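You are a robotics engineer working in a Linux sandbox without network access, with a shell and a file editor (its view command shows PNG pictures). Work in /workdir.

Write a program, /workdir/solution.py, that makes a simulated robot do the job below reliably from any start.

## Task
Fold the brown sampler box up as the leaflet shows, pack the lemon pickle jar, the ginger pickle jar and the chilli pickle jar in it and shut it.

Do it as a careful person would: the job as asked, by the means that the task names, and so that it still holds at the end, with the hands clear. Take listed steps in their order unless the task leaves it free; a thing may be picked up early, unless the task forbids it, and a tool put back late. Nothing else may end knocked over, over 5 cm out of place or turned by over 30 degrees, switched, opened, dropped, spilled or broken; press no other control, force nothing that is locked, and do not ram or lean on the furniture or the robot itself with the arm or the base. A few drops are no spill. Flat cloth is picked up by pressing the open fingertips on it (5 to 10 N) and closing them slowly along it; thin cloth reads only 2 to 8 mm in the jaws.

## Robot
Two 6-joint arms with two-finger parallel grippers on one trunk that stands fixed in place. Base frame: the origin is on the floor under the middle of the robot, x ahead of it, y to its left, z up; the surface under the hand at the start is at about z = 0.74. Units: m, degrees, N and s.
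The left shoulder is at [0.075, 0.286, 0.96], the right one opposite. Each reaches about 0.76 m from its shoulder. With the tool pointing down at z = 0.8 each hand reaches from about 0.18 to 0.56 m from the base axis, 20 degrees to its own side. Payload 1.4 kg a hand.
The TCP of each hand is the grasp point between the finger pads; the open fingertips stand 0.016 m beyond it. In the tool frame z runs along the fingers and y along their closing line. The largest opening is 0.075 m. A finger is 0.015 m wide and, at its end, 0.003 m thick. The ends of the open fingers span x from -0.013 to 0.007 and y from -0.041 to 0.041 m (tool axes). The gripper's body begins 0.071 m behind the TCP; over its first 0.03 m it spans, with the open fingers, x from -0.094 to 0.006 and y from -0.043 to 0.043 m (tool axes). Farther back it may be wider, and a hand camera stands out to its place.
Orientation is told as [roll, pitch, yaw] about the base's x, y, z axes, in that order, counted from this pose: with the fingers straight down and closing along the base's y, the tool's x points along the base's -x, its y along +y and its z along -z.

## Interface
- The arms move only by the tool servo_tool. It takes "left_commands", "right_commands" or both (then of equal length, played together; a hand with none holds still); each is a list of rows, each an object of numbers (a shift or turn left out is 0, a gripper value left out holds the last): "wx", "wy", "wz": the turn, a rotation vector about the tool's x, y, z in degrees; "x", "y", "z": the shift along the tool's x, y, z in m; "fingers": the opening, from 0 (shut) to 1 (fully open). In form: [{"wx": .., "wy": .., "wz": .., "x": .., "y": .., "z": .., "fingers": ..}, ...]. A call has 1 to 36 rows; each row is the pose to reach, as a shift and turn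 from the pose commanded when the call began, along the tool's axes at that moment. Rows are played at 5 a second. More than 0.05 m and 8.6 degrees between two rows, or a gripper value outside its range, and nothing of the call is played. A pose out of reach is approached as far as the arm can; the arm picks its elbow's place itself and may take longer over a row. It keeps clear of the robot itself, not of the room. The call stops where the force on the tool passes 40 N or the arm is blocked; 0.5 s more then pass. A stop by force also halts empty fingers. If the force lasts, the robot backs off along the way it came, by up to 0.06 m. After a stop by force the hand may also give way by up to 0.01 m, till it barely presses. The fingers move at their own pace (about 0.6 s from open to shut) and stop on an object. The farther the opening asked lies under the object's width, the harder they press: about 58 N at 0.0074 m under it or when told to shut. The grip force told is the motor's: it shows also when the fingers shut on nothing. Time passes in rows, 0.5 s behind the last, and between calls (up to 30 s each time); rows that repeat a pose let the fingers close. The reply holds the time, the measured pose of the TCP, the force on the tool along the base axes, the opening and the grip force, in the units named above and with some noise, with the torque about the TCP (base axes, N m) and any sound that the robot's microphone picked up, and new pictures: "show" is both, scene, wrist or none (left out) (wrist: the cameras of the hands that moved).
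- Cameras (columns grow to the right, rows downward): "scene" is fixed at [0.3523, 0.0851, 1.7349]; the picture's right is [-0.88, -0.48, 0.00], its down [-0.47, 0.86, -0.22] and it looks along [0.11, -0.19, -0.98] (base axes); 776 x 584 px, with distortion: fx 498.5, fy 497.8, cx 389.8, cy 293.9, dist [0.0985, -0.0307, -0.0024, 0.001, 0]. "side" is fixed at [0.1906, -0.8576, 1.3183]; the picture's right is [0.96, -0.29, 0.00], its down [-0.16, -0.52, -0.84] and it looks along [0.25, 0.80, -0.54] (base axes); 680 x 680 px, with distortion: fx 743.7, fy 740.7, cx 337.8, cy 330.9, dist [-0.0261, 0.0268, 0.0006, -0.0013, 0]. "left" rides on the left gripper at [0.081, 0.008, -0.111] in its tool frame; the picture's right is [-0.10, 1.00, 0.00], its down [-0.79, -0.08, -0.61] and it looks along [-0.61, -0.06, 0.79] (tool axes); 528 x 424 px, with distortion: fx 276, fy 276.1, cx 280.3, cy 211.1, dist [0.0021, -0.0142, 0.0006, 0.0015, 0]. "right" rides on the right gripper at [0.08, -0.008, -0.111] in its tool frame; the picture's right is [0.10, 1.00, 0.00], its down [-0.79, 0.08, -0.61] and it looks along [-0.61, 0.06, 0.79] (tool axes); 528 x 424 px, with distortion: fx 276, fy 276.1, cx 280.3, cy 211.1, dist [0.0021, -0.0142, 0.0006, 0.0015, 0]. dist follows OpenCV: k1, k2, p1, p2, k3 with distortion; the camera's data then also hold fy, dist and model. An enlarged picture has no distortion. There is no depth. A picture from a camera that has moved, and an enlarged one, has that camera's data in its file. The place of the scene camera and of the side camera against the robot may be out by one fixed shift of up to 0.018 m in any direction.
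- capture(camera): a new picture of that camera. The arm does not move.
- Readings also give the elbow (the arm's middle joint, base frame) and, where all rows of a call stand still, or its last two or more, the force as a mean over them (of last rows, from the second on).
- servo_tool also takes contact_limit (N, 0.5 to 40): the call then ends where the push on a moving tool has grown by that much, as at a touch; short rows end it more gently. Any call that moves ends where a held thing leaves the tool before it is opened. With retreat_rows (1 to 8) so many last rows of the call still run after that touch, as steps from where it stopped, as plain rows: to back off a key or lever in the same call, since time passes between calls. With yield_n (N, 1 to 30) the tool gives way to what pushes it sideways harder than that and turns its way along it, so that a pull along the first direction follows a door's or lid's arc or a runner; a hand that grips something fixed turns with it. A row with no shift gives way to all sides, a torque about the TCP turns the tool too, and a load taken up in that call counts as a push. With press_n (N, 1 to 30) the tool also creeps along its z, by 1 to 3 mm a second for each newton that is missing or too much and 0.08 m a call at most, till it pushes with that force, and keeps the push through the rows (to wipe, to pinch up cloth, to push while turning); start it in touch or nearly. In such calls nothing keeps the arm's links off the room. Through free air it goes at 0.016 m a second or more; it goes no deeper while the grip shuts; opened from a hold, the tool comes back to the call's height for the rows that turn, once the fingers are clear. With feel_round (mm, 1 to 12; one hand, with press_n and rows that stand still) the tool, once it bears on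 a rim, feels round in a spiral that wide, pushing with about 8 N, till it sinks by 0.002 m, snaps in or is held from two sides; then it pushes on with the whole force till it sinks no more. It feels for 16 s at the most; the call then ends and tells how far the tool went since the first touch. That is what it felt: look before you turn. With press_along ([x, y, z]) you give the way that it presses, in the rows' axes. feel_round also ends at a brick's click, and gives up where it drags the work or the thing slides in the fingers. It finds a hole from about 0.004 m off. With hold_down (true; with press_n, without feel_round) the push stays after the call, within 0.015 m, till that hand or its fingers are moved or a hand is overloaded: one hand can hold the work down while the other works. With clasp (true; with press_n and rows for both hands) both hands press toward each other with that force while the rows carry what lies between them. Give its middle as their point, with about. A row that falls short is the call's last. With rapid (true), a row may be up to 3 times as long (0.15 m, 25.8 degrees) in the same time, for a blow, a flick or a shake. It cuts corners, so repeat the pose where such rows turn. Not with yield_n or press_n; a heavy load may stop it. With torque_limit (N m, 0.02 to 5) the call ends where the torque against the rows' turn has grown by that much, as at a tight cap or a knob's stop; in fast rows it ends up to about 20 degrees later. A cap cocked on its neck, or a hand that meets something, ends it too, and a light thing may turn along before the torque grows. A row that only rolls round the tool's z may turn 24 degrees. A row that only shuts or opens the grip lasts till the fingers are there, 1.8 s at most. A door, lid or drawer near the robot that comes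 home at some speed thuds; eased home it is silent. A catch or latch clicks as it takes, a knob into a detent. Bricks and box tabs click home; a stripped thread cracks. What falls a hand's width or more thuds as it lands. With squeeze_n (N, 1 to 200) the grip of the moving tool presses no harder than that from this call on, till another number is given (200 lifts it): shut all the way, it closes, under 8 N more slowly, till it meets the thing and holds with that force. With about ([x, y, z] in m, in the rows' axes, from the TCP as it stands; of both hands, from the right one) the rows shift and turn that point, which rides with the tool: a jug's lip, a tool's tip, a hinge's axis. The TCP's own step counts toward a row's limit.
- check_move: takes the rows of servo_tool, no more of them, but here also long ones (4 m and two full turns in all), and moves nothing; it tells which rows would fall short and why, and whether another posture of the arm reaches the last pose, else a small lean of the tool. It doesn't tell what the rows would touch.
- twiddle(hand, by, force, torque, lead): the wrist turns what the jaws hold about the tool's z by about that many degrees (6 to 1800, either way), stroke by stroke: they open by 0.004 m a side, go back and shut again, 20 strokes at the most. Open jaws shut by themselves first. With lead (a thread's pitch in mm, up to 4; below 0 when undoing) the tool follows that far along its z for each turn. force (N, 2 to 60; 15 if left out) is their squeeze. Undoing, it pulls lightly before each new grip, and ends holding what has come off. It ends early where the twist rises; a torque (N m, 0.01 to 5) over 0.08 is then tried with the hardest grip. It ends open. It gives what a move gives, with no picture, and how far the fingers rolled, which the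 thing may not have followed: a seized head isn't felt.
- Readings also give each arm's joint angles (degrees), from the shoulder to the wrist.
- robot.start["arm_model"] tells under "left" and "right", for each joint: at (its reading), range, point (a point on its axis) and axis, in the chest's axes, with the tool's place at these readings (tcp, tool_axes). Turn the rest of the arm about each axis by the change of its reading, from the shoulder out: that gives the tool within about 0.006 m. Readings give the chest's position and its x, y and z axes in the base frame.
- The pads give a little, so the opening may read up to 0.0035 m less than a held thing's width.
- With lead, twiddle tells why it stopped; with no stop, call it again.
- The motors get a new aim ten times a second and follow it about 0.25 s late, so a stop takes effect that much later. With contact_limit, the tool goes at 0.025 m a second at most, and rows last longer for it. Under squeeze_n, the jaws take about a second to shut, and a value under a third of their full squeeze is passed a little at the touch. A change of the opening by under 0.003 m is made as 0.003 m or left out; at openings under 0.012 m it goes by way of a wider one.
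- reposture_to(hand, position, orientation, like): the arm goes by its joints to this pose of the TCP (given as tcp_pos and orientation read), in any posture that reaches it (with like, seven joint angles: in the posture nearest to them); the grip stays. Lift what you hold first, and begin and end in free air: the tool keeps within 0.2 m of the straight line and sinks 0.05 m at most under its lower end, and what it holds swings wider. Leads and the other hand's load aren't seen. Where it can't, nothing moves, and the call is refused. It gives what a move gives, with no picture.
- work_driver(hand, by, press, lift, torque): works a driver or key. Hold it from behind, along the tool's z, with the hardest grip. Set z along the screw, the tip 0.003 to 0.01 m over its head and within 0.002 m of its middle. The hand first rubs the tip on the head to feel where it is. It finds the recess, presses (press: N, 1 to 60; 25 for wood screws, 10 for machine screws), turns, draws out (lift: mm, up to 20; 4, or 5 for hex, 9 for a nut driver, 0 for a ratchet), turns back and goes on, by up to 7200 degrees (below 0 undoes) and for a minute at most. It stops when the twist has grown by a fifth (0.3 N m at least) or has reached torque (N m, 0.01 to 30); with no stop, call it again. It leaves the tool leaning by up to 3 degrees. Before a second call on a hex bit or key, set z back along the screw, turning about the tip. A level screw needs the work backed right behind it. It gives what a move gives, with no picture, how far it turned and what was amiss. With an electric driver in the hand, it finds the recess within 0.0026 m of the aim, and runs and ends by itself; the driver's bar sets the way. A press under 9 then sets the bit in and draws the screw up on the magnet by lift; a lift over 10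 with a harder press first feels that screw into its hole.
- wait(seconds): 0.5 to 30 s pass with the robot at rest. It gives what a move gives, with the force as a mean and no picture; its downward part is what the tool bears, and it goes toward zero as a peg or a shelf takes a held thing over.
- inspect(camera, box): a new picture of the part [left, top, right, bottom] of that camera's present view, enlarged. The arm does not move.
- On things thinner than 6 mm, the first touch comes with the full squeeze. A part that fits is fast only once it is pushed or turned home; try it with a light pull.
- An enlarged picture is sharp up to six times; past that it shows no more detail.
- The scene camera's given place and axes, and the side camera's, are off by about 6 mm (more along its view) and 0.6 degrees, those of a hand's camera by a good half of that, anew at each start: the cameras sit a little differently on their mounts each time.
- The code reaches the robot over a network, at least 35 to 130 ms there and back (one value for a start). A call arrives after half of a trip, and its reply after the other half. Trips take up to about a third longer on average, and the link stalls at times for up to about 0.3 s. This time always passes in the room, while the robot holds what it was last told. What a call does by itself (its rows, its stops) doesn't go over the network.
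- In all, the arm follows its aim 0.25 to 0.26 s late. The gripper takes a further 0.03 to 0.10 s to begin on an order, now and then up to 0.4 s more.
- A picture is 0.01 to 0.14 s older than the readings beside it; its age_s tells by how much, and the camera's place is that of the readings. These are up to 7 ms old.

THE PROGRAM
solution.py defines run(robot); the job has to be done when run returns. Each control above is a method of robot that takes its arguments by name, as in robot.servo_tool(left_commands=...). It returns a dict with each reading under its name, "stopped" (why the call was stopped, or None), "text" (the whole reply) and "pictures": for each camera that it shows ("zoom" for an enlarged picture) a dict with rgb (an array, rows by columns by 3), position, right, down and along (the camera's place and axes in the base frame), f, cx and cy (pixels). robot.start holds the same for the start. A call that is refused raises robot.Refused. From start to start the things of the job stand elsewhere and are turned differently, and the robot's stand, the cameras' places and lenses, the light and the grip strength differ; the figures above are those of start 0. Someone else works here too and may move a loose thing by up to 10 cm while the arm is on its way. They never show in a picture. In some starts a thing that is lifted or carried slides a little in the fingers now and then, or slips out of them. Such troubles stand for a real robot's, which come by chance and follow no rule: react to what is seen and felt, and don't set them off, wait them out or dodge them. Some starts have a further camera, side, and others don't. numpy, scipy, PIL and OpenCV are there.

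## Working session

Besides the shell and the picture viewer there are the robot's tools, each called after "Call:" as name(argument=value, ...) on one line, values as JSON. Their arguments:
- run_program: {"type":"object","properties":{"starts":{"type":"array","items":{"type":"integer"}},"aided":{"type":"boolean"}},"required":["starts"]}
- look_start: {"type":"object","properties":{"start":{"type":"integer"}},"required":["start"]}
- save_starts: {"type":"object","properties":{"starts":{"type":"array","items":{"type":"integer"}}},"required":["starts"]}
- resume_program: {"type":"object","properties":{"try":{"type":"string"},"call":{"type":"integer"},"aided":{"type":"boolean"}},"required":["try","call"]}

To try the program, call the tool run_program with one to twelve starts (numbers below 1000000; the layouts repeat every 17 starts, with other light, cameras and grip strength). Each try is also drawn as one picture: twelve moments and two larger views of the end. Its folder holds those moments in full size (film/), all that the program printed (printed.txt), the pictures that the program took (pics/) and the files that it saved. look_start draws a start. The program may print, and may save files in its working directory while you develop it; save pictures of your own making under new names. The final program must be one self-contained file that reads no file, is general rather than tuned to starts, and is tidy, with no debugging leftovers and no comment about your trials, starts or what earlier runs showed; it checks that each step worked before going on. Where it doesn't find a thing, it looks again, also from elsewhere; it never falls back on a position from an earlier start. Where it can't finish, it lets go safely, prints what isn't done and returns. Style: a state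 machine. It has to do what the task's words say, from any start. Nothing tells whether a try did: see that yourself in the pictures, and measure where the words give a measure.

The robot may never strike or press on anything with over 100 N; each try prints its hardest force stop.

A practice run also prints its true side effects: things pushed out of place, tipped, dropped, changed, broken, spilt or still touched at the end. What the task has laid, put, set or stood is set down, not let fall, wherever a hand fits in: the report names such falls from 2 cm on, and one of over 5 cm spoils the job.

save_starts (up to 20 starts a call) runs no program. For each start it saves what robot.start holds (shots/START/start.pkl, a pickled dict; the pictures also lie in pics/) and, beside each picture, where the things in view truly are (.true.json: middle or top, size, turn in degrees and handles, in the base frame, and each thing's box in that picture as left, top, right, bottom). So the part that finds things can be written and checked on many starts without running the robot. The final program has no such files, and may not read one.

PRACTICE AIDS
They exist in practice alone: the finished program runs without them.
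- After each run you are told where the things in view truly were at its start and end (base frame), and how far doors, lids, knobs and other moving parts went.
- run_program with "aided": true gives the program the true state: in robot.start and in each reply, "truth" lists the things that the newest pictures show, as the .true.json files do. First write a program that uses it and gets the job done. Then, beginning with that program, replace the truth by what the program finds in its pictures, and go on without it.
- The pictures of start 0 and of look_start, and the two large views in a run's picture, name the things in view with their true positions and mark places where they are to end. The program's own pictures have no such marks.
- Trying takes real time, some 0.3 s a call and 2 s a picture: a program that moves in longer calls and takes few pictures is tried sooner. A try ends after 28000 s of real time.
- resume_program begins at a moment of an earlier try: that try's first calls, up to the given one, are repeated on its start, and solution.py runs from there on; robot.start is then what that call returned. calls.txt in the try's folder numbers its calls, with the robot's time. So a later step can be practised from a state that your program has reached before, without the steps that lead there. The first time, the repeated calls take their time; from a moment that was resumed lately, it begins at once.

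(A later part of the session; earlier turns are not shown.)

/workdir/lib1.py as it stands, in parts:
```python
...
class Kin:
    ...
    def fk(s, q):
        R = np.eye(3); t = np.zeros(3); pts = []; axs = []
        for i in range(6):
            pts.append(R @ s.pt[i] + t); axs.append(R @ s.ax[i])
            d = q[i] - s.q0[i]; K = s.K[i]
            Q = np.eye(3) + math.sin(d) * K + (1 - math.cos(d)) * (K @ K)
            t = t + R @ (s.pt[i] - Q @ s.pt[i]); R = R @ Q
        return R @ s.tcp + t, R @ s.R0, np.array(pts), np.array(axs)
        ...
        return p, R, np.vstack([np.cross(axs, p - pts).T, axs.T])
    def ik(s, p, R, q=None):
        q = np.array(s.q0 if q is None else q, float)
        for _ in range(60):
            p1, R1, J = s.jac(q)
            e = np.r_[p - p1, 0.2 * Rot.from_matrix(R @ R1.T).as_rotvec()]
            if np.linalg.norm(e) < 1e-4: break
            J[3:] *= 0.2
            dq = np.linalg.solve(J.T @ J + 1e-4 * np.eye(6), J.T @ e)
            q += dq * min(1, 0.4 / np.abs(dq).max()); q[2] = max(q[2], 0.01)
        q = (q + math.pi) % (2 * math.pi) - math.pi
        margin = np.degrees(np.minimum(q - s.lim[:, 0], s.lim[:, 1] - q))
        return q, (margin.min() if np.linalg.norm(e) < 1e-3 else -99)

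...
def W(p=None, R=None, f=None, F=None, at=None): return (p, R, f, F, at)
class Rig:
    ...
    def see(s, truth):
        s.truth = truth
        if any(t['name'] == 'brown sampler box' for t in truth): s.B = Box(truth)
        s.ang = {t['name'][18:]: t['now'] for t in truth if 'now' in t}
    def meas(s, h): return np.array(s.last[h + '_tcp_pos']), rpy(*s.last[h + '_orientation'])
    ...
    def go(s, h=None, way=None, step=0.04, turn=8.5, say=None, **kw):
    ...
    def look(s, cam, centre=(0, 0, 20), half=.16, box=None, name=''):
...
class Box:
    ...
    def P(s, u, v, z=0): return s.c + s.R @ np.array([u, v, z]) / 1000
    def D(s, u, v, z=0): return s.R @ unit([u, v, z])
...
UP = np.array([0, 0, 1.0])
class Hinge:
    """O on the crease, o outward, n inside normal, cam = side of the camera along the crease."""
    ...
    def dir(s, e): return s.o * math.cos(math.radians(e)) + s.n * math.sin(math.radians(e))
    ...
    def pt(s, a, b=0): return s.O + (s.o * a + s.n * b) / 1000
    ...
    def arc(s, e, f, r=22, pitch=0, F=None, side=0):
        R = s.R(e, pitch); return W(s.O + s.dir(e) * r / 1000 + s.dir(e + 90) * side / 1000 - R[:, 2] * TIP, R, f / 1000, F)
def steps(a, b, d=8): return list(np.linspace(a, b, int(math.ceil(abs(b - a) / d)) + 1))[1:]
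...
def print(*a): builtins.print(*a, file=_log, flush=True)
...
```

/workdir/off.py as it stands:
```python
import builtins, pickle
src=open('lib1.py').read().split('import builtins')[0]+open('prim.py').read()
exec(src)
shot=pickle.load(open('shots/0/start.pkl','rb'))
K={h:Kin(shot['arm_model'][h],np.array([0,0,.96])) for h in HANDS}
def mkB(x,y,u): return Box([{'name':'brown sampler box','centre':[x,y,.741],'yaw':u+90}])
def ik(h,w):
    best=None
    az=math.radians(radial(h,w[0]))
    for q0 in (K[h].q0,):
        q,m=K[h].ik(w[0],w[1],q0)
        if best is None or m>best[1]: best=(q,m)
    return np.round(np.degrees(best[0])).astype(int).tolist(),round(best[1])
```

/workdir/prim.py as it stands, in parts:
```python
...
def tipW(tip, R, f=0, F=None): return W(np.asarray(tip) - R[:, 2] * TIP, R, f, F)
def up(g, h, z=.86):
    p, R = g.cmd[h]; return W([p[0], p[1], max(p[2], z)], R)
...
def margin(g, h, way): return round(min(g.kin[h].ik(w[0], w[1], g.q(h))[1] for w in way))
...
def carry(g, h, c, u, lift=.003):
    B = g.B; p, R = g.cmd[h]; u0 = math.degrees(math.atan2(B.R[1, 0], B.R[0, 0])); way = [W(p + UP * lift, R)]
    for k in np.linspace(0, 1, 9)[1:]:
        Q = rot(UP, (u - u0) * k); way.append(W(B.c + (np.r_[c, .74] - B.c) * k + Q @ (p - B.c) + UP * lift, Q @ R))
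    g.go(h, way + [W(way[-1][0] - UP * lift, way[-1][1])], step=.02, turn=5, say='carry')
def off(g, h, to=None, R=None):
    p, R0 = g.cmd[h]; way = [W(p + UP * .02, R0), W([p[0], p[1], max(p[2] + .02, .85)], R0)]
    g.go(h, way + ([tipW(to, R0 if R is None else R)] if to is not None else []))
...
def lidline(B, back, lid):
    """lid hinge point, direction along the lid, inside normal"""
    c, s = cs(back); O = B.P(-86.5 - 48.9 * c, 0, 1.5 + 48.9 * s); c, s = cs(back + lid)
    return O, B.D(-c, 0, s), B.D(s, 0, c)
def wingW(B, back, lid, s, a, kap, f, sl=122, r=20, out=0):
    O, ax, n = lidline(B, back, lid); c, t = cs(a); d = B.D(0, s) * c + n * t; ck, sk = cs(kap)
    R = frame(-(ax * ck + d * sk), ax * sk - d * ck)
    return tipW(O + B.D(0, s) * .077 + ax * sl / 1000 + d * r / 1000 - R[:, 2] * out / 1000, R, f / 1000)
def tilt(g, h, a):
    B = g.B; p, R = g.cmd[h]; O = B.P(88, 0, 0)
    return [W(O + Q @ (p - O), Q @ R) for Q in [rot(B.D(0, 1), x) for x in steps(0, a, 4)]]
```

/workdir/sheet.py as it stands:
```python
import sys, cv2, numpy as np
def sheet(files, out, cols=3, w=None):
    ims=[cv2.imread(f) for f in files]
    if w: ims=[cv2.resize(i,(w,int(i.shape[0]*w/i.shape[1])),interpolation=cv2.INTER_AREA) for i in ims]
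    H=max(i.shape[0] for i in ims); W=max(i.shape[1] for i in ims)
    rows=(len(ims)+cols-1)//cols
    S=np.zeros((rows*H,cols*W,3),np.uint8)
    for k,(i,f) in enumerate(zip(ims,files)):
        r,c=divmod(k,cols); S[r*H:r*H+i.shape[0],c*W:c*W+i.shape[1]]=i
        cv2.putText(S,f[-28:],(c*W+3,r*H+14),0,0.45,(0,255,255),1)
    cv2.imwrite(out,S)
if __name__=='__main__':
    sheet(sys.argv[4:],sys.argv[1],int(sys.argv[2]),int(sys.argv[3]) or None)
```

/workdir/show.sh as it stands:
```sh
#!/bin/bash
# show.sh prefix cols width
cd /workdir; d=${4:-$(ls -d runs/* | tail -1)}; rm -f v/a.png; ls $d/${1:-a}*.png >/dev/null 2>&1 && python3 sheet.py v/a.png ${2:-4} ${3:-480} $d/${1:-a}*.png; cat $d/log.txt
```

```bash
cd /workdir && ./show.sh a 6 300
```

```text
resumed 0.0004 /workdir/runs/048_start0/rec.pkl
by      t366.9 r tip(-114 68 23) z(0.50 0.00 -0.86) F(1 -2 0) T(0.0 -0.0 0.1) w60.1 g0
push    t368.6 r tip(-47 74 22) z(0.50 0.00 -0.87) F(-2 1 2) T(0.1 0.0 0.0) w36.0 g0
  >> 0  Lbe=82 Lfe=90 Lside=89 Rbe=142 Rfe=90 Rside=89 front=90 inner=97 top=84 box 403 -41 744 76 1
shut    t370.1 r tip(-45 81 22) z(0.49 0.00 -0.87) F(-1 -1 -0) T(-0.1 -0.0 -0.0) w6.9 g58
  >> 1  Rbe=172 Rside=91 box 405 -39 744 76 1
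off     t371.8 r tip(-46 82 70) z(0.50 -0.00 -0.87) F(0 0 -2) T(-0.0 -0.0 0.0) w19.8 g0
  >> 2  Rbe=94 box 403 -40 744 76 1
by      t374.2 r tip(-117 -67 23) z(0.50 -0.00 -0.86) F(-0 1 3) T(0.0 0.1 0.1) w59.7 g0
push    t375.8 r tip(-48 -71 23) z(0.50 0.01 -0.87) F(-4 5 2) T(-0.1 -0.1 0.0) w36.0 g0
  >> 3  Lbe=148 Lwing=1 Rbe=92
shut    t377.4 r tip(-45 -78 23) z(0.50 0.01 -0.87) F(-2 5 -0) T(-0.4 -0.1 0.2) w7.3 g58
  >> 4  Lbe=172
off     t379.5 r tip(-45 -77 69) z(0.50 0.00 -0.87) F(1 -1 -1) T(-0.0 0.0 -0.0) w20.5 g0
  >> 5  Lbe=97
tilt    t380.7 l tip(87 24 15) z(-0.09 -0.18 -0.98) F(-1 1 -1) T(-0.0 -0.2 0.1) w8.6 g58
under   t384.7 r tip(-322 25 6) z(0.64 -0.00 -0.77) F(-3 -2 -2) T(0.0 -0.1 0.0) w0.0 g42
  >> 6   box 403 -32 750 76 5
flat    t385.9 l tip(82 21 15) z(0.02 -0.17 -0.98) F(3 4 4) T(0.1 0.2 0.0) w8.6 g58
  >> 7  lid=4 box 403 -34 742 76 1
50      t388.0 r tip(-232 24 157) z(0.70 0.00 -0.72) F(-0 -0 -2) T(-0.1 0.0 0.0) w0.0 g41
  >> 8  flap=2 lid=41
94      t390.0 r tip(-88 26 113) z(0.59 0.00 -0.80) F(-2 3 0) T(-0.0 -0.0 0.0) w0.0 g42
  >> 9  back=7 flap=1 lid=107
back    t392.4 r tip(-249 24 152) z(0.72 0.00 -0.70) F(2 4 0) T(0.0 0.1 0.0) w0.0 g42
  >> 10  lid=53 box 401 -35 742 76 0
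off     t393.6 r tip(-292 23 195) z(0.72 0.00 -0.69) F(0 -0 -1) T(-0.0 -0.0 -0.0) w0.0 g42
  >> 11  Lbe=94 lid=45
```

View /workdir/v/a.png

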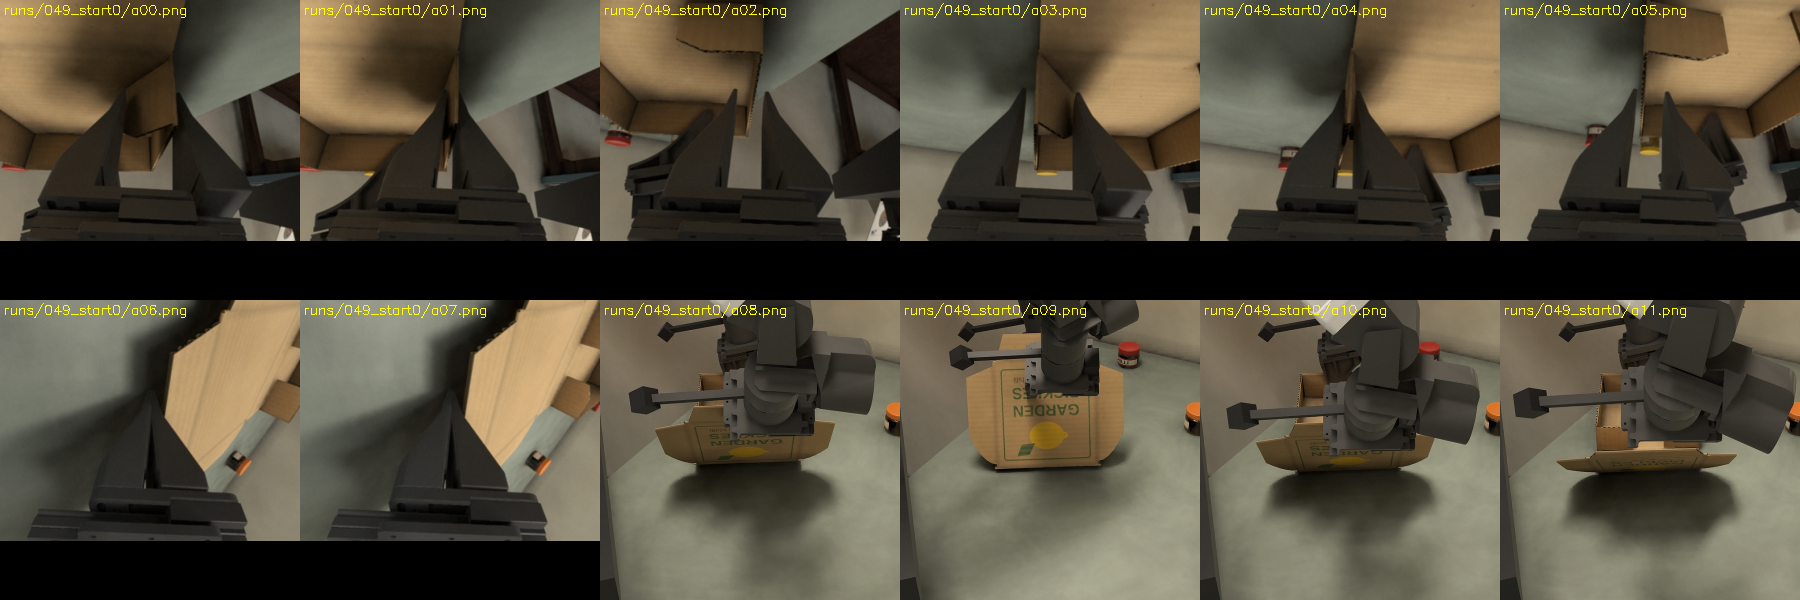

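```bash
cd /workdir
cat > e15.py <<'EOF'
def main(robot):
    g=Rig(robot,0); B=g.B
    flat=g.cmd['left']; sv=lambda n='': g.look('side',(-120,0,90),half=.22,name=n)
    g.go('left',tilt(g,'left',8),say='tilt')
    F=Hinge(B.P(-86.5,25,1.5),B.D(-1,0),UP,B.D(0,1))
    def at(a,r,e): return tipW(F.O+F.dir(a)*r/1000+F.dir(a-90)*.003,F.R(e))
    def T(u,z,e=45): return tipW(B.P(u,25,z),F.R(e))
    g.go('right',[up(g,'right'),T(-360,110,70),T(-360,40,50),T(-355,8,50),T(-318,8,50)],say='under'); g.look('right')
    g.go('right',[T(-310,60),T(-280,110),T(-230,150),T(-190,140),T(-165,80),T(-150,30),T(-140,10),T(-120,8)],say='low'); sv(); g.look('right')
    g.go('left',[W(*flat),W(*flat,F=-UP*7,at=B.P(-100,20,0))],say='flat'); sv()
    g.go('right',[at(a,36,45) for a in steps(12,50)],say='50'); sv()
    g.go('right',[at(a,36,45) for a in steps(50,105)]+[at(105,36,45)]*2,say='105'); sv()
    g.go('right',[at(a,36,45) for a in steps(105,40)],say='back'); sv()
    p,R=g.cmd['right']; g.go('right',[W(p-R[:,2]*.06,R)],say='off'); sv()
    g.go('left',[W(*flat)]); carry(g,'left',(.42,-.02),62,lift=.001); sv(); B=g.B
    for s in (1,-1):
        bk,ld=g.ang['back wall'],g.ang['lid']; print(bk,ld)
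        way=[wingW(B,bk,ld,s,a,0,0) for a in steps(0,125)]; print('margin',margin(g,'right',way))
        w0=wingW(B,bk,ld,s,0,0,50,out=60)
        g.go('right',[up(g,'right',w0[0][2]),W(w0[0]+B.D(0,s)*.0,w0[1],.05),wingW(B,bk,ld,s,0,0,50)],say='by'); sv()
        g.go('right',[W(f=0)]*2,say='pinch'); g.look('right')
        g.go('right',way,say='bent'); sv()
        g.go('right',[wingW(B,bk,ld,s,a,0,0) for a in steps(125,70)]+[wingW(B,bk,ld,s,70,0,25)]*2+[wingW(B,bk,ld,s,70,0,25,out=60)],say='off'); sv()
EOF
cat lib1.py prim.py e15.py > solution.py; sed -n '197,214p' runs/049_start0/calls.txt | tr '\n' ';'
```

```text
197 364.0 s capture;198 366.9 s servo_tool;199 368.6 s servo_tool;200 368.7 s inspect;201 370.1 s servo_tool;202 370.3 s inspect;203 371.8 s servo_tool;204 371.9 s inspect;205 374.2 s servo_tool;206 375.8 s servo_tool;207 376.0 s inspect;208 377.4 s servo_tool;209 377.6 s inspect;210 379.5 s servo_tool;211 379.6 s inspect;212 380.7 s servo_tool;213 384.7 s servo_tool;214 384.9 s inspect;
```

Call:
resume_program(try="049_start0", call=210, aided=true)

```text
start 0: the program crashed; ended at 417 s after 28 calls; force stops 0; side effects: sampler front is still touched; sampler inner is still touched; picture: runs/050_start0/film.png
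truly, at the start (base frame, m): brown sampler box middle [0.341, -0.12, 0.741], turned 148.0 degrees; lemon pickle jar middle [0.472, 0.058, 0.76], turned 74.0 degrees; brown sampler box inside top [0.34, -0.122, 0.743], turned 148.0 degrees; ginger pickle jar middle [0.641, -0.131, 0.76], turned -167.0 degrees; chilli pickle jar middle [0.616, 0.123, 0.76], turned -70.0 degrees; brown sampler box back wall middle [0.282, -0.215, 0.741], turned to -0.0 degrees (shut 90.0, open 0.0); brown sampler box left back ear middle [0.372, -0.27, 0.741], turned to 0.0 degrees (shut 90.0, open 0.0); brown sampler box left side middle [0.431, -0.176, 0.741], turned to 0.0 degrees (shut 90.0, open 0.0); brown sampler box lid middle [0.226, -0.305, 0.741], turned to 0.0 degrees (shut 90.0, open 0.0); brown sampler box right back ear middle [0.192, -0.158, 0.741], turned to 0.0 degrees (shut 90.0, open 0.0); brown sampler box left lid wing middle [0.306, -0.358, 0.741], turned to 0.0 degrees (shut 90.0, open 0.0); brown sampler box right front ear middle [0.31, 0.031, 0.741], turned to -0.0 degrees (shut 90.0, open 0.0); brown sampler box right side middle [0.25, -0.064, 0.741], turned to 0.0 degrees (shut 90.0, open 0.0); brown sampler box front wall middle [0.399, -0.026, 0.741], turned to -0.0 degrees (shut 90.0, open 0.0); brown sampler box left front ear middle [0.49, -0.081, 0.741], turned to -0.0 degrees (shut 90.0, open 0.0); brown sampler box right lid wing middle [0.143, -0.257, 0.741], turned to 0.0 degrees (shut 90.0, open 0.0)
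truly, at the end (base frame, m): brown sampler box middle [0.416, -0.041, 0.743], turned 152.0 degrees; lemon pickle jar middle [0.521, 0.19, 0.76], turned 89.0 degrees; brown sampler box inside top [0.415, -0.042, 0.745], turned 152.0 degrees; ginger pickle jar middle [0.641, -0.131, 0.76], turned -167.0 degrees; chilli pickle jar middle [0.616, 0.123, 0.76], turned -70.0 degrees; brown sampler box inner wall middle [0.453, 0.031, 0.769], turned to 100.4 degrees (shut 90.0, open 0.0); brown sampler box front wall middle [0.456, 0.036, 0.768], turned to 89.6 degrees (shut 90.0, open 0.0); brown sampler box right front ear middle [0.409, 0.057, 0.766], turned to 89.6 degrees (shut 90.0, open 0.0); brown sampler box wall top middle [0.454, 0.033, 0.793], turned to 80.1 degrees (shut 90.0, open 0.0); brown sampler box left front ear middle [0.501, 0.009, 0.769], turned to 89.6 degrees (shut 90.0, open 0.0); brown sampler box right side middle [0.344, -0.003, 0.766], turned to 91.2 degrees (shut 90.0, open 0.0); brown sampler box left side middle [0.488, -0.079, 0.769], turned to 88.9 degrees (shut 90.0, open 0.0); brown sampler box right lid wing middle [0.233, -0.179, 0.791], turned to 0.6 degrees (shut 90.0, open 0.0); brown sampler box right back ear middle [0.33, -0.088, 0.766], turned to 91.5 degrees (shut 90.0, open 0.0); brown sampler box lid middle [0.32, -0.222, 0.791], turned to 24.7 degrees (shut 90.0, open 0.0); brown sampler box lid flap middle [0.278, -0.299, 0.824], turned to -55.1 degrees (shut 90.0, open 0.0)
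truly, parts that move: brown sampler box back wall turns from 90 (shut) to 0 (open) degrees: -0 at the start, -2.1 to 32.7 on the way, 21.2 at the end; brown sampler box left back ear turns from 90 (shut) to 0 (open) degrees: 0 at the start, 0 to 172.1 on the way, 93.8 at the end; brown sampler box left side turns from 90 (shut) to 0 (open) degrees: 0 at the start, 0 to 89 on the way, 88.9 at the end; brown sampler box lid turns from 90 (shut) to 0 (open) degrees: 0 at the start, -0.9 to 62.3 on the way, 24.7 at the end; brown sampler box right back ear turns from 90 (shut) to 0 (open) degrees: 0 at the start, 0 to 172.1 on the way, 91.5 at the end; brown sampler box left lid wing turns from 90 (shut) to 0 (open) degrees: 0 at the start, 0 to 1.3 on the way, 1.2 at the end; brown sampler box right front ear turns from 90 (shut) to 0 (open) degrees: -0 at the start, -0 to 90 on the way, 89.6 at the end; brown sampler box right side turns from 90 (shut) to 0 (open) degrees: 0 at the start, 0 to 91.4 on the way, 91.2 at the end
Traceback (most recent call last):
  File "solution.py", line 191, in run
    try: main(robot)
         ~~~~^^^^^^^
  File "solution.py", line 313, in main
    bk,ld=g.ang['back wall'],g.ang['lid']; print(bk,ld)
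          ~~~~~^^^^^^^^^^^^^
KeyError: 'back wall'
```

```bash
cd /workdir && ./show.sh a 6 300
```

```text
resumed 0.0005 /workdir/runs/049_start0/rec.pkl
tilt    t380.7 l tip(87 24 16) z(-0.13 -0.18 -0.98) F(1 2 -2) T(0.1 -0.2 0.0) w8.6 g59
under   t384.8 r tip(-319 24 6) z(0.64 -0.00 -0.77) F(-1 -1 -1) T(0.0 0.0 0.0) w0.0 g42
  >> 0  Lfe=90 Lside=89 Lwing=1 Rfe=90 Rside=91 front=90 inner=97 top=84 box 402 -34 755 75 7
low     t388.5 r tip(-125 19 10) z(0.71 0.01 -0.70) F(-2 -3 -1) T(-0.0 -0.1 -0.0) w0.0 g42
  >> 1  Lbe=94 Rbe=92 back=3 inner=98 lid=62 top=82 box 402 -27 749 75 5
  >> 2  
flat    t389.9 l tip(85 23 16) z(0.06 -0.17 -0.98) F(-1 -2 4) T(0.2 0.7 0.0) w8.6 g58
  >> 3  back=14 lid=59 box 401 -28 742 75 0
50      t391.8 r tip(-129 17 20) z(0.68 0.00 -0.73) F(-3 1 -2) T(-0.1 0.0 0.0) w0.0 g41
  >> 4  back=25 lid=50
105     t394.4 r tip(-110 20 26) z(0.64 0.01 -0.77) F(-17 -3 7) T(0.1 0.0 0.1) w0.0 g42
  >> 5  back=33 inner=96 lid=46 top=84 box 403 -12 743 75 1
back    t397.0 r tip(-143 15 22) z(0.71 0.01 -0.71) F(0 -2 -0) T(0.0 0.1 0.0) w0.0 g42
  >> 6  back=22 inner=97 lid=49 top=83 box 401 -20 743 75 1
off     t398.3 r tip(-177 15 64) z(0.71 0.01 -0.71) F(0 -0 -3) T(-0.0 0.0 -0.0) w0.0 g41
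  >> 7  back=20 flap=-58 lid=46
carry   t402.0 l tip(72 -18 17) z(-0.03 -0.17 -0.98) F(1 4 0) T(-0.0 -0.0 0.1) w8.6 g58
  >> 8  back=21 inner=100 lid=50 top=80 box 418 -42 745 63 1
21.2 49.8
margin 17
by      t408.1 r tip(-172 98 136) z(0.33 0.00 -0.95) F(0 0 1) T(0.0 0.0 0.0) w49.5 g0
  >> 9  flap=-55 lid=25 box 416 -41 743 62 1
pinch   t409.5 r tip(-174 91 136) z(0.33 0.01 -0.95) F(1 -0 0) T(0.0 0.0 0.0) w0.0 g44
  >> 10  
bent    t413.6 r tip(-157 60 141) z(0.33 0.00 -0.95) F(-2 1 0) T(-0.0 0.0 0.0) w0.0 g44
  >> 11  
off     t416.8 r tip(-174 79 197) z(0.33 0.00 -0.95) F(1 1 -2) T(-0.0 -0.0 -0.1) w25.1 g0
  >> 12  
```

View /workdir/v/a.png

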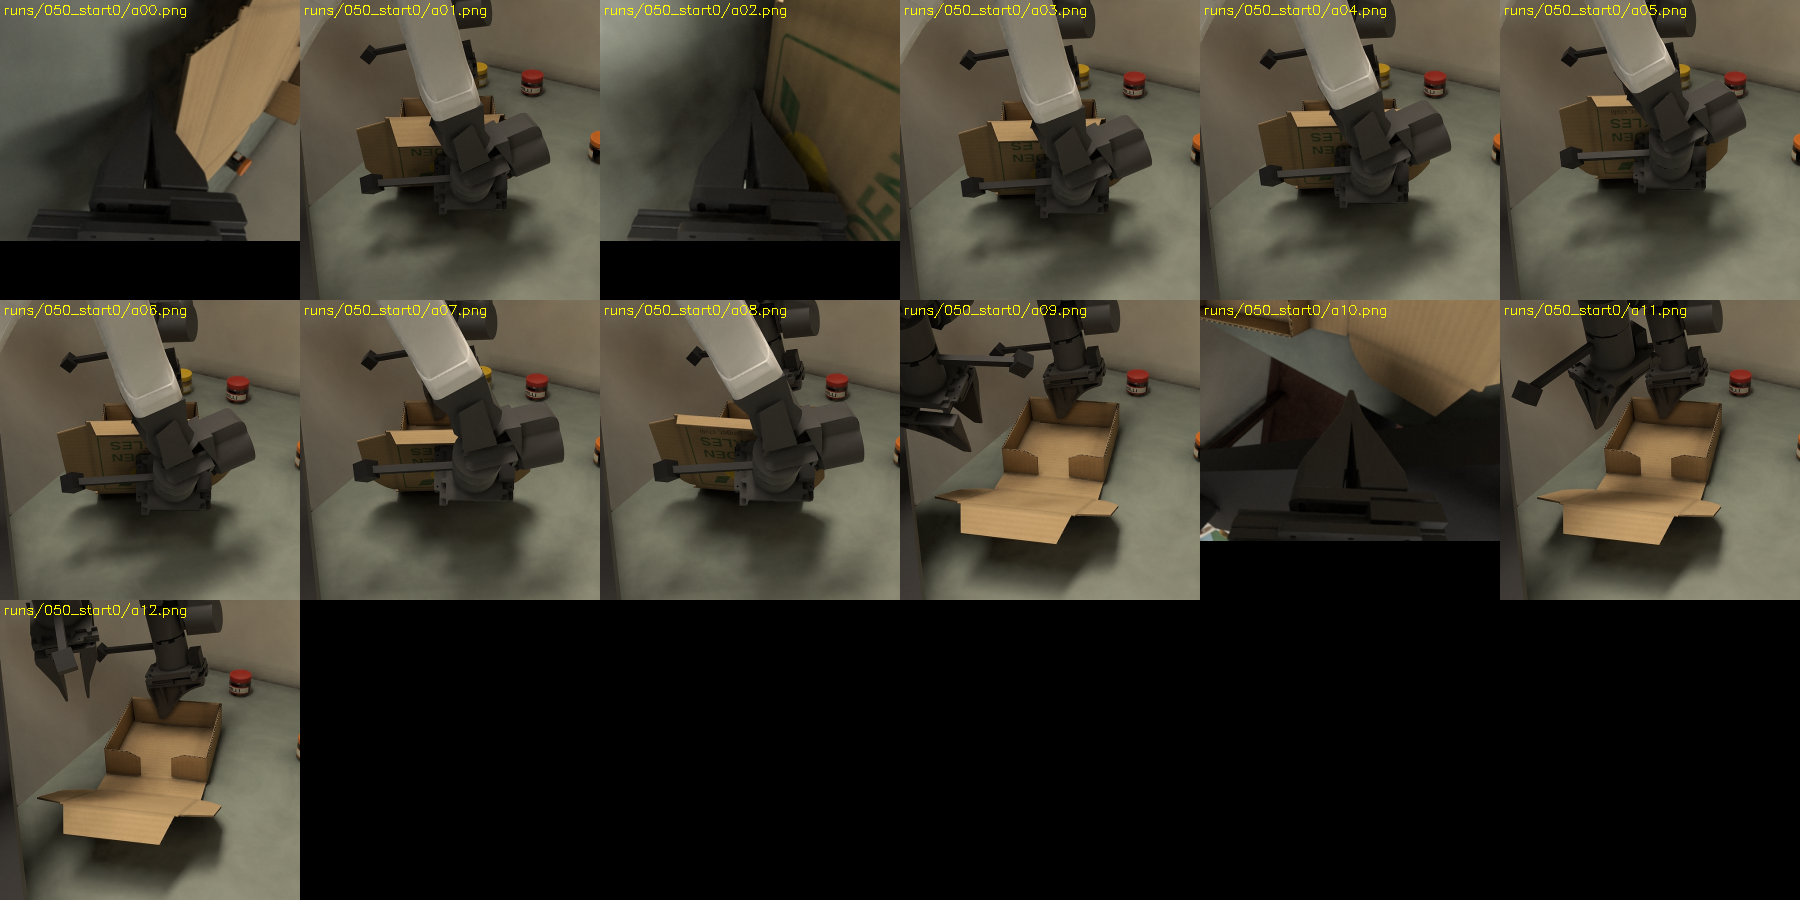

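```bash
cd /workdir && sed -i "s/s.ang = {t\['name'\]\[18:\]: t\['now'\] for t in truth if 'now' in t}/s.ang = {**getattr(s, 'ang', {}), **{t['name'][18:]: t['now'] for t in truth if 'now' in t}}/" lib1.py && cat > e15.py <<'EOF'
def main(robot):
    g=Rig(robot,0); B=g.B
    flat=g.cmd['left']; sv=lambda n='': g.look('side',(-120,0,90),half=.22,name=n)
    g.go('left',tilt(g,'left',9),say='tilt')
    V=50
    F=Hinge(B.P(-86.5,V,1.5),B.D(-1,0),UP,B.D(0,1))
    def at(a,r,e,M=0): return tipW(F.O+F.dir(a)*r/1000+F.dir(a-90)*.003,F.R(e),F=F.dir(min(a,70)+110)*M if M else None)
    def T(u,z,e=45): return tipW(B.P(u,V,z),F.R(e))
    g.go('right',[up(g,'right'),T(-360,110,70),T(-360,40,50),T(-355,8,50),T(-318,8,50)],say='under'); g.look('right')
    g.go('right',[T(-310,60),T(-280,110),T(-230,150),T(-170,155),T(-110,145),T(-60,125,50),T(-50,120,50)],say='lid'); sv()
    g.go('right',[T(-120,110,40),T(-165,70,35),T(-160,30,35),T(-145,12,35),T(-116,10,35)],say='low'); sv(); g.look('right')
    def L(a): return W(*flat,F=-UP*4-F.dir(min(a,70)+110)*7,at=B.P(-100,V,25))
    g.go(left=[W(*flat),L(20),L(20)],right=[at(14,33,35,3),at(18,33,35,7),at(20,33,35,7)],say='flat'); sv()
    A=steps(20,55); g.go(left=[L(a) for a in A],right=[at(a,33,35,7) for a in A],say='55'); sv()
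    A=steps(55,110)+[110]*2; g.go(left=[L(a) for a in A],right=[at(a,35,35,7) for a in A],say='110'); sv()
    g.go(left=[W(*flat)],right=[at(a,36,35) for a in steps(110,45)]+[T(-150,40,35),T(-200,70,40),T(-260,140,60)],say='back'); sv()
    carry(g,'left',(.42,-.02),62,lift=.001); sv(); B=g.B
    for s in (1,-1):
        g.look('scene'); bk,ld=g.ang['back wall'],g.ang['lid']; print(bk,ld)
        way=[wingW(B,bk,ld,s,a,0,0) for a in steps(0,125)]; print('margin',margin(g,'right',way))
        w0=wingW(B,bk,ld,s,0,0,50,out=60)
        g.go('right',[up(g,'right',max(1.0,w0[0][2])),W(w0[0]+UP*.03,w0[1],.05),w0,wingW(B,bk,ld,s,0,0,50)],say='by'); sv()
        g.go('right',[W(f=0)]*2,say='pinch'); g.look('right')
        g.go('right',way,say='bent'); sv()
        g.go('right',[wingW(B,bk,ld,s,a,0,0) for a in steps(125,70)]+[wingW(B,bk,ld,s,70,0,25)]*2+[wingW(B,bk,ld,s,70,0,25,out=60)],say='off'); sv()
EOF
cat lib1.py prim.py e15.py > solution.py
```

```text
(no output)
```

Call:
resume_program(try="049_start0", call=210, aided=true)

```text
start 0: the program ran to its end; ended at 385 s after 3 calls; force stops 0; side effects: sampler front is still touched; sampler inner is still touched; picture: runs/051_start0/film.png
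truly, at the start (base frame, m): brown sampler box middle [0.341, -0.12, 0.741], turned 148.0 degrees; lemon pickle jar middle [0.472, 0.058, 0.76], turned 74.0 degrees; brown sampler box inside top [0.34, -0.122, 0.743], turned 148.0 degrees; ginger pickle jar middle [0.641, -0.131, 0.76], turned -167.0 degrees; chilli pickle jar middle [0.616, 0.123, 0.76], turned -70.0 degrees; brown sampler box back wall middle [0.282, -0.215, 0.741], turned to -0.0 degrees (shut 90.0, open 0.0); brown sampler box left back ear middle [0.372, -0.27, 0.741], turned to 0.0 degrees (shut 90.0, open 0.0); brown sampler box left side middle [0.431, -0.176, 0.741], turned to 0.0 degrees (shut 90.0, open 0.0); brown sampler box lid middle [0.226, -0.305, 0.741], turned to 0.0 degrees (shut 90.0, open 0.0); brown sampler box right back ear middle [0.192, -0.158, 0.741], turned to 0.0 degrees (shut 90.0, open 0.0); brown sampler box left lid wing middle [0.306, -0.358, 0.741], turned to 0.0 degrees (shut 90.0, open 0.0); brown sampler box right front ear middle [0.31, 0.031, 0.741], turned to -0.0 degrees (shut 90.0, open 0.0); brown sampler box right side middle [0.25, -0.064, 0.741], turned to 0.0 degrees (shut 90.0, open 0.0); brown sampler box front wall middle [0.399, -0.026, 0.741], turned to -0.0 degrees (shut 90.0, open 0.0); brown sampler box left front ear middle [0.49, -0.081, 0.741], turned to -0.0 degrees (shut 90.0, open 0.0); brown sampler box right lid wing middle [0.143, -0.257, 0.741], turned to 0.0 degrees (shut 90.0, open 0.0)
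truly, at the end (base frame, m): brown sampler box middle [0.401, -0.038, 0.757], turned 165.0 degrees; lemon pickle jar middle [0.521, 0.19, 0.76], turned 89.0 degrees; brown sampler box inside top [0.4, -0.039, 0.759], turned 165.0 degrees; ginger pickle jar middle [0.641, -0.131, 0.76], turned -167.0 degrees; chilli pickle jar middle [0.616, 0.123, 0.76], turned -70.0 degrees; brown sampler box inner wall middle [0.422, 0.042, 0.77], turned to 96.9 degrees (shut 90.0, open 0.0); brown sampler box front wall middle [0.423, 0.049, 0.768], turned to 89.6 degrees (shut 90.0, open 0.0); brown sampler box right front ear middle [0.373, 0.058, 0.767], turned to 89.6 degrees (shut 90.0, open 0.0); brown sampler box wall top middle [0.423, 0.049, 0.793], turned to 83.7 degrees (shut 90.0, open 0.0); brown sampler box lid flap middle [0.32, -0.344, 0.795], turned to 0.0 degrees (shut 90.0, open 0.0); brown sampler box left front ear middle [0.474, 0.032, 0.77], turned to 89.6 degrees (shut 90.0, open 0.0); brown sampler box right side middle [0.323, -0.014, 0.78], turned to 91.3 degrees (shut 90.0, open 0.0); brown sampler box left side middle [0.481, -0.055, 0.782], turned to 88.8 degrees (shut 90.0, open 0.0); brown sampler box lid middle [0.346, -0.246, 0.784], turned to -0.7 degrees (shut 90.0, open 0.0); brown sampler box right lid wing middle [0.252, -0.225, 0.784], turned to 0.6 degrees (shut 90.0, open 0.0); brown sampler box right back ear middle [0.329, -0.1, 0.792], turned to 91.7 degrees (shut 90.0, open 0.0)
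truly, parts that move: brown sampler box back wall turns from 90 (shut) to 0 (open) degrees: -0 at the start, -1.8 to -0 on the way, -1.8 at the end; brown sampler box left back ear turns from 90 (shut) to 0 (open) degrees: 0 at the start, 0 to 101.7 on the way, 94 at the end; brown sampler box left side turns from 90 (shut) to 0 (open) degrees: 0 at the start, 0 to 88.8 on the way, 88.8 at the end; brown sampler box lid turns from 90 (shut) to 0 (open) degrees: 0 at the start, -0.7 to 0 on the way, -0.7 at the end; brown sampler box right back ear turns from 90 (shut) to 0 (open) degrees: 0 at the start, 0 to 91.7 on the way, 91.7 at the end; brown sampler box left lid wing turns from 90 (shut) to 0 (open) degrees: 0 at the start, 0 to 1.3 on the way, 1.3 at the end; brown sampler box right front ear turns from 90 (shut) to 0 (open) degrees: -0 at the start, -0 to 89.6 on the way, 89.6 at the end; brown sampler box right side turns from 90 (shut) to 0 (open) degrees: 0 at the start, 0 to 91.3 on the way, 91.3 at the end
```

```bash
cd /workdir && ./show.sh a 7 270
```

```text
resumed 0.0005 /workdir/runs/049_start0/rec.pkl
tilt    t380.9 l tip(87 23 16) z(-0.14 -0.17 -0.97) F(-1 -2 -3) T(0.1 -0.2 0.1) w8.6 g59
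   ! right hand OOR: row 16 (row 16: the arm would meet the robot's body; short by 0.019 m and 0.0 degrees)
under   t384.8 r tip(-358 50 27) z(0.64 0.00 -0.77) F(1 1 2) T(0.0 0.0 0.0) w0.0 g42
MOVE FELL SHORT
```

View /workdir/v/a.png

```text
The path /workdir/v/a.png does not exist. Please provide a valid path.
```

```bash
cd /workdir && sed -i 's/def T(u,z,e=45): return tipW(B.P(u,V,z),F.R(e))/def T(u,z,e=45): return tipW(B.P(u,V*min(1,(u+400)\/250),z),F.R(e))/; s/    V=50/    V=40/' e15.py && cat lib1.py prim.py e15.py > solution.py
```

```text
(no output)
```

Call:
resume_program(try="049_start0", call=210, aided=true)

```text
start 0: the program ran to its end; ended at 408 s after 21 calls; force stops 0; side effects: sampler front is still touched; sampler inner is still touched; picture: runs/052_start0/film.png
truly, at the start (base frame, m): brown sampler box middle [0.341, -0.12, 0.741], turned 148.0 degrees; lemon pickle jar middle [0.472, 0.058, 0.76], turned 74.0 degrees; brown sampler box inside top [0.34, -0.122, 0.743], turned 148.0 degrees; ginger pickle jar middle [0.641, -0.131, 0.76], turned -167.0 degrees; chilli pickle jar middle [0.616, 0.123, 0.76], turned -70.0 degrees; brown sampler box back wall middle [0.282, -0.215, 0.741], turned to -0.0 degrees (shut 90.0, open 0.0); brown sampler box left back ear middle [0.372, -0.27, 0.741], turned to 0.0 degrees (shut 90.0, open 0.0); brown sampler box left side middle [0.431, -0.176, 0.741], turned to 0.0 degrees (shut 90.0, open 0.0); brown sampler box lid middle [0.226, -0.305, 0.741], turned to 0.0 degrees (shut 90.0, open 0.0); brown sampler box right back ear middle [0.192, -0.158, 0.741], turned to 0.0 degrees (shut 90.0, open 0.0); brown sampler box left lid wing middle [0.306, -0.358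, 0.741], turned to 0.0 degrees (shut 90.0, open 0.0); brown sampler box right front ear middle [0.31, 0.031, 0.741], turned to -0.0 degrees (shut 90.0, open 0.0); brown sampler box right side middle [0.25, -0.064, 0.741], turned to 0.0 degrees (shut 90.0, open 0.0); brown sampler box front wall middle [0.399, -0.026, 0.741], turned to -0.0 degrees (shut 90.0, open 0.0); brown sampler box left front ear middle [0.49, -0.081, 0.741], turned to -0.0 degrees (shut 90.0, open 0.0); brown sampler box right lid wing middle [0.143, -0.257, 0.741], turned to 0.0 degrees (shut 90.0, open 0.0)
truly, at the end (base frame, m): brown sampler box middle [0.419, -0.024, 0.745], turned 152.0 degrees; lemon pickle jar middle [0.521, 0.19, 0.76], turned 89.0 degrees; brown sampler box inside top [0.418, -0.026, 0.746], turned 152.0 degrees; ginger pickle jar middle [0.641, -0.131, 0.76], turned -167.0 degrees; chilli pickle jar middle [0.616, 0.123, 0.76], turned -70.0 degrees; brown sampler box inner wall middle [0.456, 0.047, 0.771], turned to 98.2 degrees (shut 90.0, open 0.0); brown sampler box front wall middle [0.459, 0.053, 0.77], turned to 89.6 degrees (shut 90.0, open 0.0); brown sampler box right front ear middle [0.411, 0.074, 0.768], turned to 89.6 degrees (shut 90.0, open 0.0); brown sampler box wall top middle [0.457, 0.05, 0.794], turned to 82.3 degrees (shut 90.0, open 0.0); brown sampler box right side middle [0.347, 0.013, 0.768], turned to 91.2 degrees (shut 90.0, open 0.0); brown sampler box lid flap middle [0.37, -0.111, 0.96], turned to -0.9 degrees (shut 90.0, open 0.0); brown sampler box left side middle [0.491, -0.062, 0.771], turned to 89.0 degrees (shut 90.0, open 0.0); brown sampler box lid middle [0.366, -0.123, 0.86], turned to 53.4 degrees (shut 90.0, open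 0.0); brown sampler box right back ear middle [0.333, -0.073, 0.768], turned to 91.6 degrees (shut 90.0, open 0.0); brown sampler box right lid wing middle [0.281, -0.078, 0.861], turned to 0.6 degrees (shut 90.0, open 0.0); brown sampler box left back ear middle [0.429, -0.122, 0.771], turned to 93.9 degrees (shut 90.0, open 0.0)
truly, parts that move: brown sampler box back wall turns from 90 (shut) to 0 (open) degrees: -0 at the start, -1.8 to 90.5 on the way, 43.8 at the end; brown sampler box left back ear turns from 90 (shut) to 0 (open) degrees: 0 at the start, 0 to 101.7 on the way, 93.9 at the end; brown sampler box left side turns from 90 (shut) to 0 (open) degrees: 0 at the start, 0 to 89 on the way, 89 at the end; brown sampler box lid turns from 90 (shut) to 0 (open) degrees: 0 at the start, -0.8 to 115.9 on the way, 53.4 at the end; brown sampler box right back ear turns from 90 (shut) to 0 (open) degrees: 0 at the start, 0 to 91.7 on the way, 91.6 at the end; brown sampler box left lid wing turns from 90 (shut) to 0 (open) degrees: 0 at the start, 0 to 1.3 on the way, 1.2 at the end; brown sampler box right front ear turns from 90 (shut) to 0 (open) degrees: -0 at the start, -0 to 89.9 on the way, 89.6 at the end; brown sampler box right side turns from 90 (shut) to 0 (open) degrees: 0 at the start, 0 to 91.3 on the way, 91.2 at the end
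```

```bash
cd /workdir && ./show.sh a 7 270
```

```text
resumed 0.0005 /workdir/runs/049_start0/rec.pkl
tilt    t380.9 l tip(88 24 16) z(-0.15 -0.18 -0.97) F(0 2 -1) T(0.1 -0.2 0.1) w8.6 g59
under   t385.0 r tip(-318 13 8) z(0.64 0.00 -0.77) F(-1 -2 -1) T(0.1 -0.0 0.0) w0.0 g42
  >> 0  Lside=89 Lwing=1 Rbe=92 Rfe=90 Rside=91 front=90 inner=97 top=84 box 401 -37 757 75 9
lid     t388.4 r tip(-54 37 120) z(0.64 0.01 -0.77) F(-3 2 2) T(0.1 -0.0 0.0) w0.0 g42
  >> 1  Lbe=94 back=10 flap=-1 lid=116 box 401 -31 756 75 8
low     t390.8 r tip(-124 33 13) z(0.82 0.01 -0.57) F(-0 -2 -0) T(0.0 -0.0 0.1) w0.0 g42
  >> 2  Lfe=90 back=-1 lid=55 box 402 -33 756 75 8
  >> 3  
flat    t392.6 l tip(77 21 15) z(0.02 -0.19 -0.98) F(1 -3 7) T(0.3 0.7 -0.0) w8.6 g58
flat    t392.6 r tip(-119 35 19) z(0.85 0.03 -0.53) F(-1 1 -5) T(-0.0 0.1 0.0) w0.0 g42
  >> 4  back=31 lid=53 box 402 -42 746 75 2
55      t394.5 l tip(84 23 15) z(0.01 -0.18 -0.98) F(4 -2 4) T(0.2 0.5 -0.1) w8.6 g58
55      t394.5 r tip(-104 36 28) z(0.82 0.01 -0.57) F(-5 -3 -6) T(0.0 -0.0 0.1) w0.0 g41
  >> 5  back=44
110     t397.1 l tip(89 23 15) z(0.02 -0.18 -0.98) F(6 -2 2) T(0.1 0.3 -0.0) w8.6 g58
110     t397.1 r tip(-78 39 31) z(0.80 -0.01 -0.59) F(-10 1 -2) T(0.0 0.1 0.1) w0.0 g42
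  >> 6  back=90 lid=31 box 404 -35 743 76 1
back    t401.0 l tip(82 22 16) z(0.01 -0.17 -0.98) F(1 -1 -0) T(0.0 -0.1 -0.0) w8.6 g58
back    t401.0 r tip(-263 21 141) z(0.51 0.00 -0.86) F(0 0 -3) T(-0.0 -0.1 -0.0) w0.0 g41
  >> 7  inner=98 lid=53 top=82 box 402 -37 743 75 0
carry   t403.9 l tip(105 -11 18) z(-0.04 -0.17 -0.98) F(1 3 -1) T(-0.0 -0.1 0.0) w8.6 g58
  >> 8  back=44 box 419 -24 745 62 1
  >> 9  
43.8 53.4
margin 13
   ! right hand OOR: row 14 (row 14: joint 4 at its end (1 is at the shoulder); short by 0.008 m and 6.0 degrees)
by      t407.8 r tip(-186 39 245) z(0.12 0.33 -0.94) F(-1 1 -1) T(0.0 -0.0 -0.0) w49.5 g0
MOVE FELL SHORT
```

View /workdir/v/a.png

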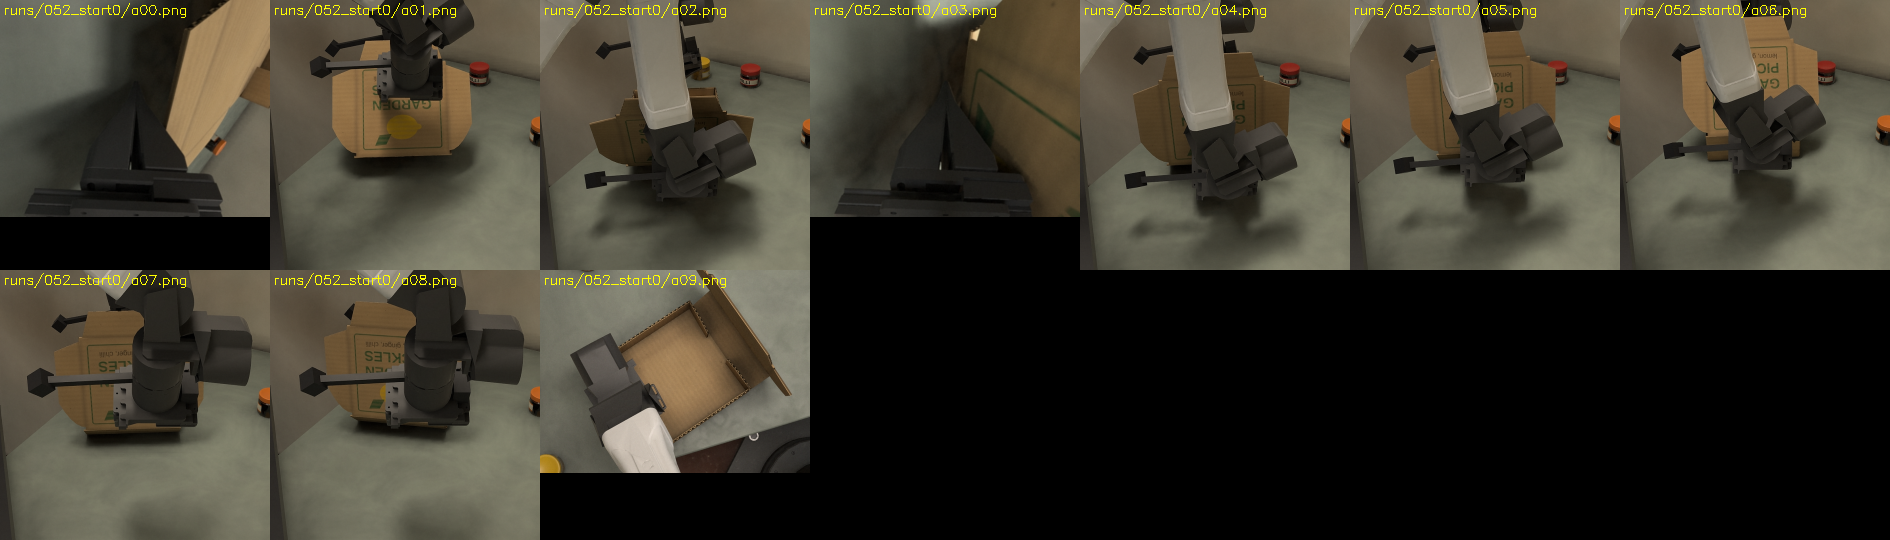

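```bash
cd /workdir
cat >> prim.py <<'EOF'
def fly(g, h, *targets):
    k = g.kin[h]; q0, _ = k.ik(*g.cmd[h], g.q(h)); out = []
    for w in targets:
        q1, m = k.ik(w[0], w[1], k.seed(w[0], w[1]))
        if m < 1: print('fly margin', round(m), np.degrees(q1).round())
        n = int(np.degrees(np.abs(q1 - q0)).max() / 7) + 1
        out += [W(*k.fk(q0 + (q1 - q0) * i / n)[:2], w[2]) for i in range(1, n)] + [w]; q0 = q1
    return out
def flapW(B, back, lid, a, pitch, f, v=25, r=18, out=0):
    O, ax, n = lidline(B, back, lid); H = Hinge(O + ax * .163 + B.D(0, 1) * v / 1000, ax, n, B.D(0, 1))
    w = H.arc(a, f, r=r, pitch=pitch); return W(w[0] - w[1][:, 2] * out / 1000, w[1], w[2])
EOF
python3 - <<'EOF'
s=open('/workdir/lib1.py').read()
s=s.replace("    def ik(s, p, R, q=None):","""    def seed(s, p, R):
        best = None
        for j6 in (0, -1.3, 1.3):
            w = p - R[:, 2] * .15 - s.pt[0]; q = np.array([math.atan2(w[1], w[0]), .6, 1.7, .5, 1.57, j6]); q[0] *= np.sign(s.ax[0][2])
            q, m = s.ik(p, R, q)
            if best is None or m > best[1]: best = q, m
            if m > 0: break
        return best[0]
    def ik(s, p, R, q=None):""")
open('/workdir/lib1.py','w').write(s)
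EOF
python3 - <<'EOF'
exec(open('/workdir/off.py').read())
k=K['right']; print(np.degrees(k.q0),k.ax.round(2),np.degrees(k.lim).round())
def sw(h,ways):
    k=K[h]; q=k.seed(*ways[0][:2]); ms=[]
    for w in ways: q,m=k.ik(w[0],w[1],q); ms.append(round(m))
    return ms
for (x,y,u) in ((.42,-.02,62),(.40,-.04,75),(.38,-.04,90)):
    B=mkB(x,y,u)
    for pitch in (0,20,35):
        print(u,pitch,sw('right',[flapW(B,37,b-37,e-b,pitch,0) for b,e in zip(np.linspace(70,25,8),np.linspace(70,170,8))]))
    for s in (1,-1):
        print(' wing',s,[min(sw('right',[wingW(B,40,b-40,s,a,kap,0) for a in range(0,141,14)])) for b in (55,70,85) for kap in (0,15)])
EOF
```

```text
[16.48 14.05 95.15 70.6  89.75 16.35] [[ 0.    0.    1.  ]
 [-0.28  0.96  0.  ]
 [-0.28  0.96  0.  ]
 [-0.28  0.96  0.  ]
 [-0.96 -0.28 -0.  ]
 [ 0.    0.01 -1.  ]] [[-148.  173.]
 [ -88.  118.]
 [   2.  175.]
 [ -88.   88.]
 [   2.  178.]
 [-118.  118.]]
62 0 [33, 23, 14, 6, -2, -10, -19, -29]
62 20 [45, 35, 24, 15, 6, -3, -12, -22]
62 35 [38, 41, 30, 21, 12, 3, -6, -16]
 wing 1 [10, 10, 15, 28, 18, 11]
 wing -1 [19, 28, 26, 14, 19, -12]
75 0 [27, 21, 16, 11, 5, -2, -11, -23]
75 20 [45, 39, 33, 27, 21, 14, 3, -11]
75 35 [36, 41, 45, 40, 35, 27, 16, 0]
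 wing 1 [-40, -18, -18, -2, -4, 6]
 wing -1 [-5, 8, 7, 2, 15, -99]
90 0 [19, 18, 17, 16, 13, 8, -1, -18]
90 20 [42, 40, 39, 39, 38, 34, 23, 7]
90 35 [42, 44, 44, 43, 42, 29, 18, 7]
 wing 1 [-58, -58, -51, -41, -30, -22]
 wing -1 [-23, -99, -10, -99, 1, -99]
```

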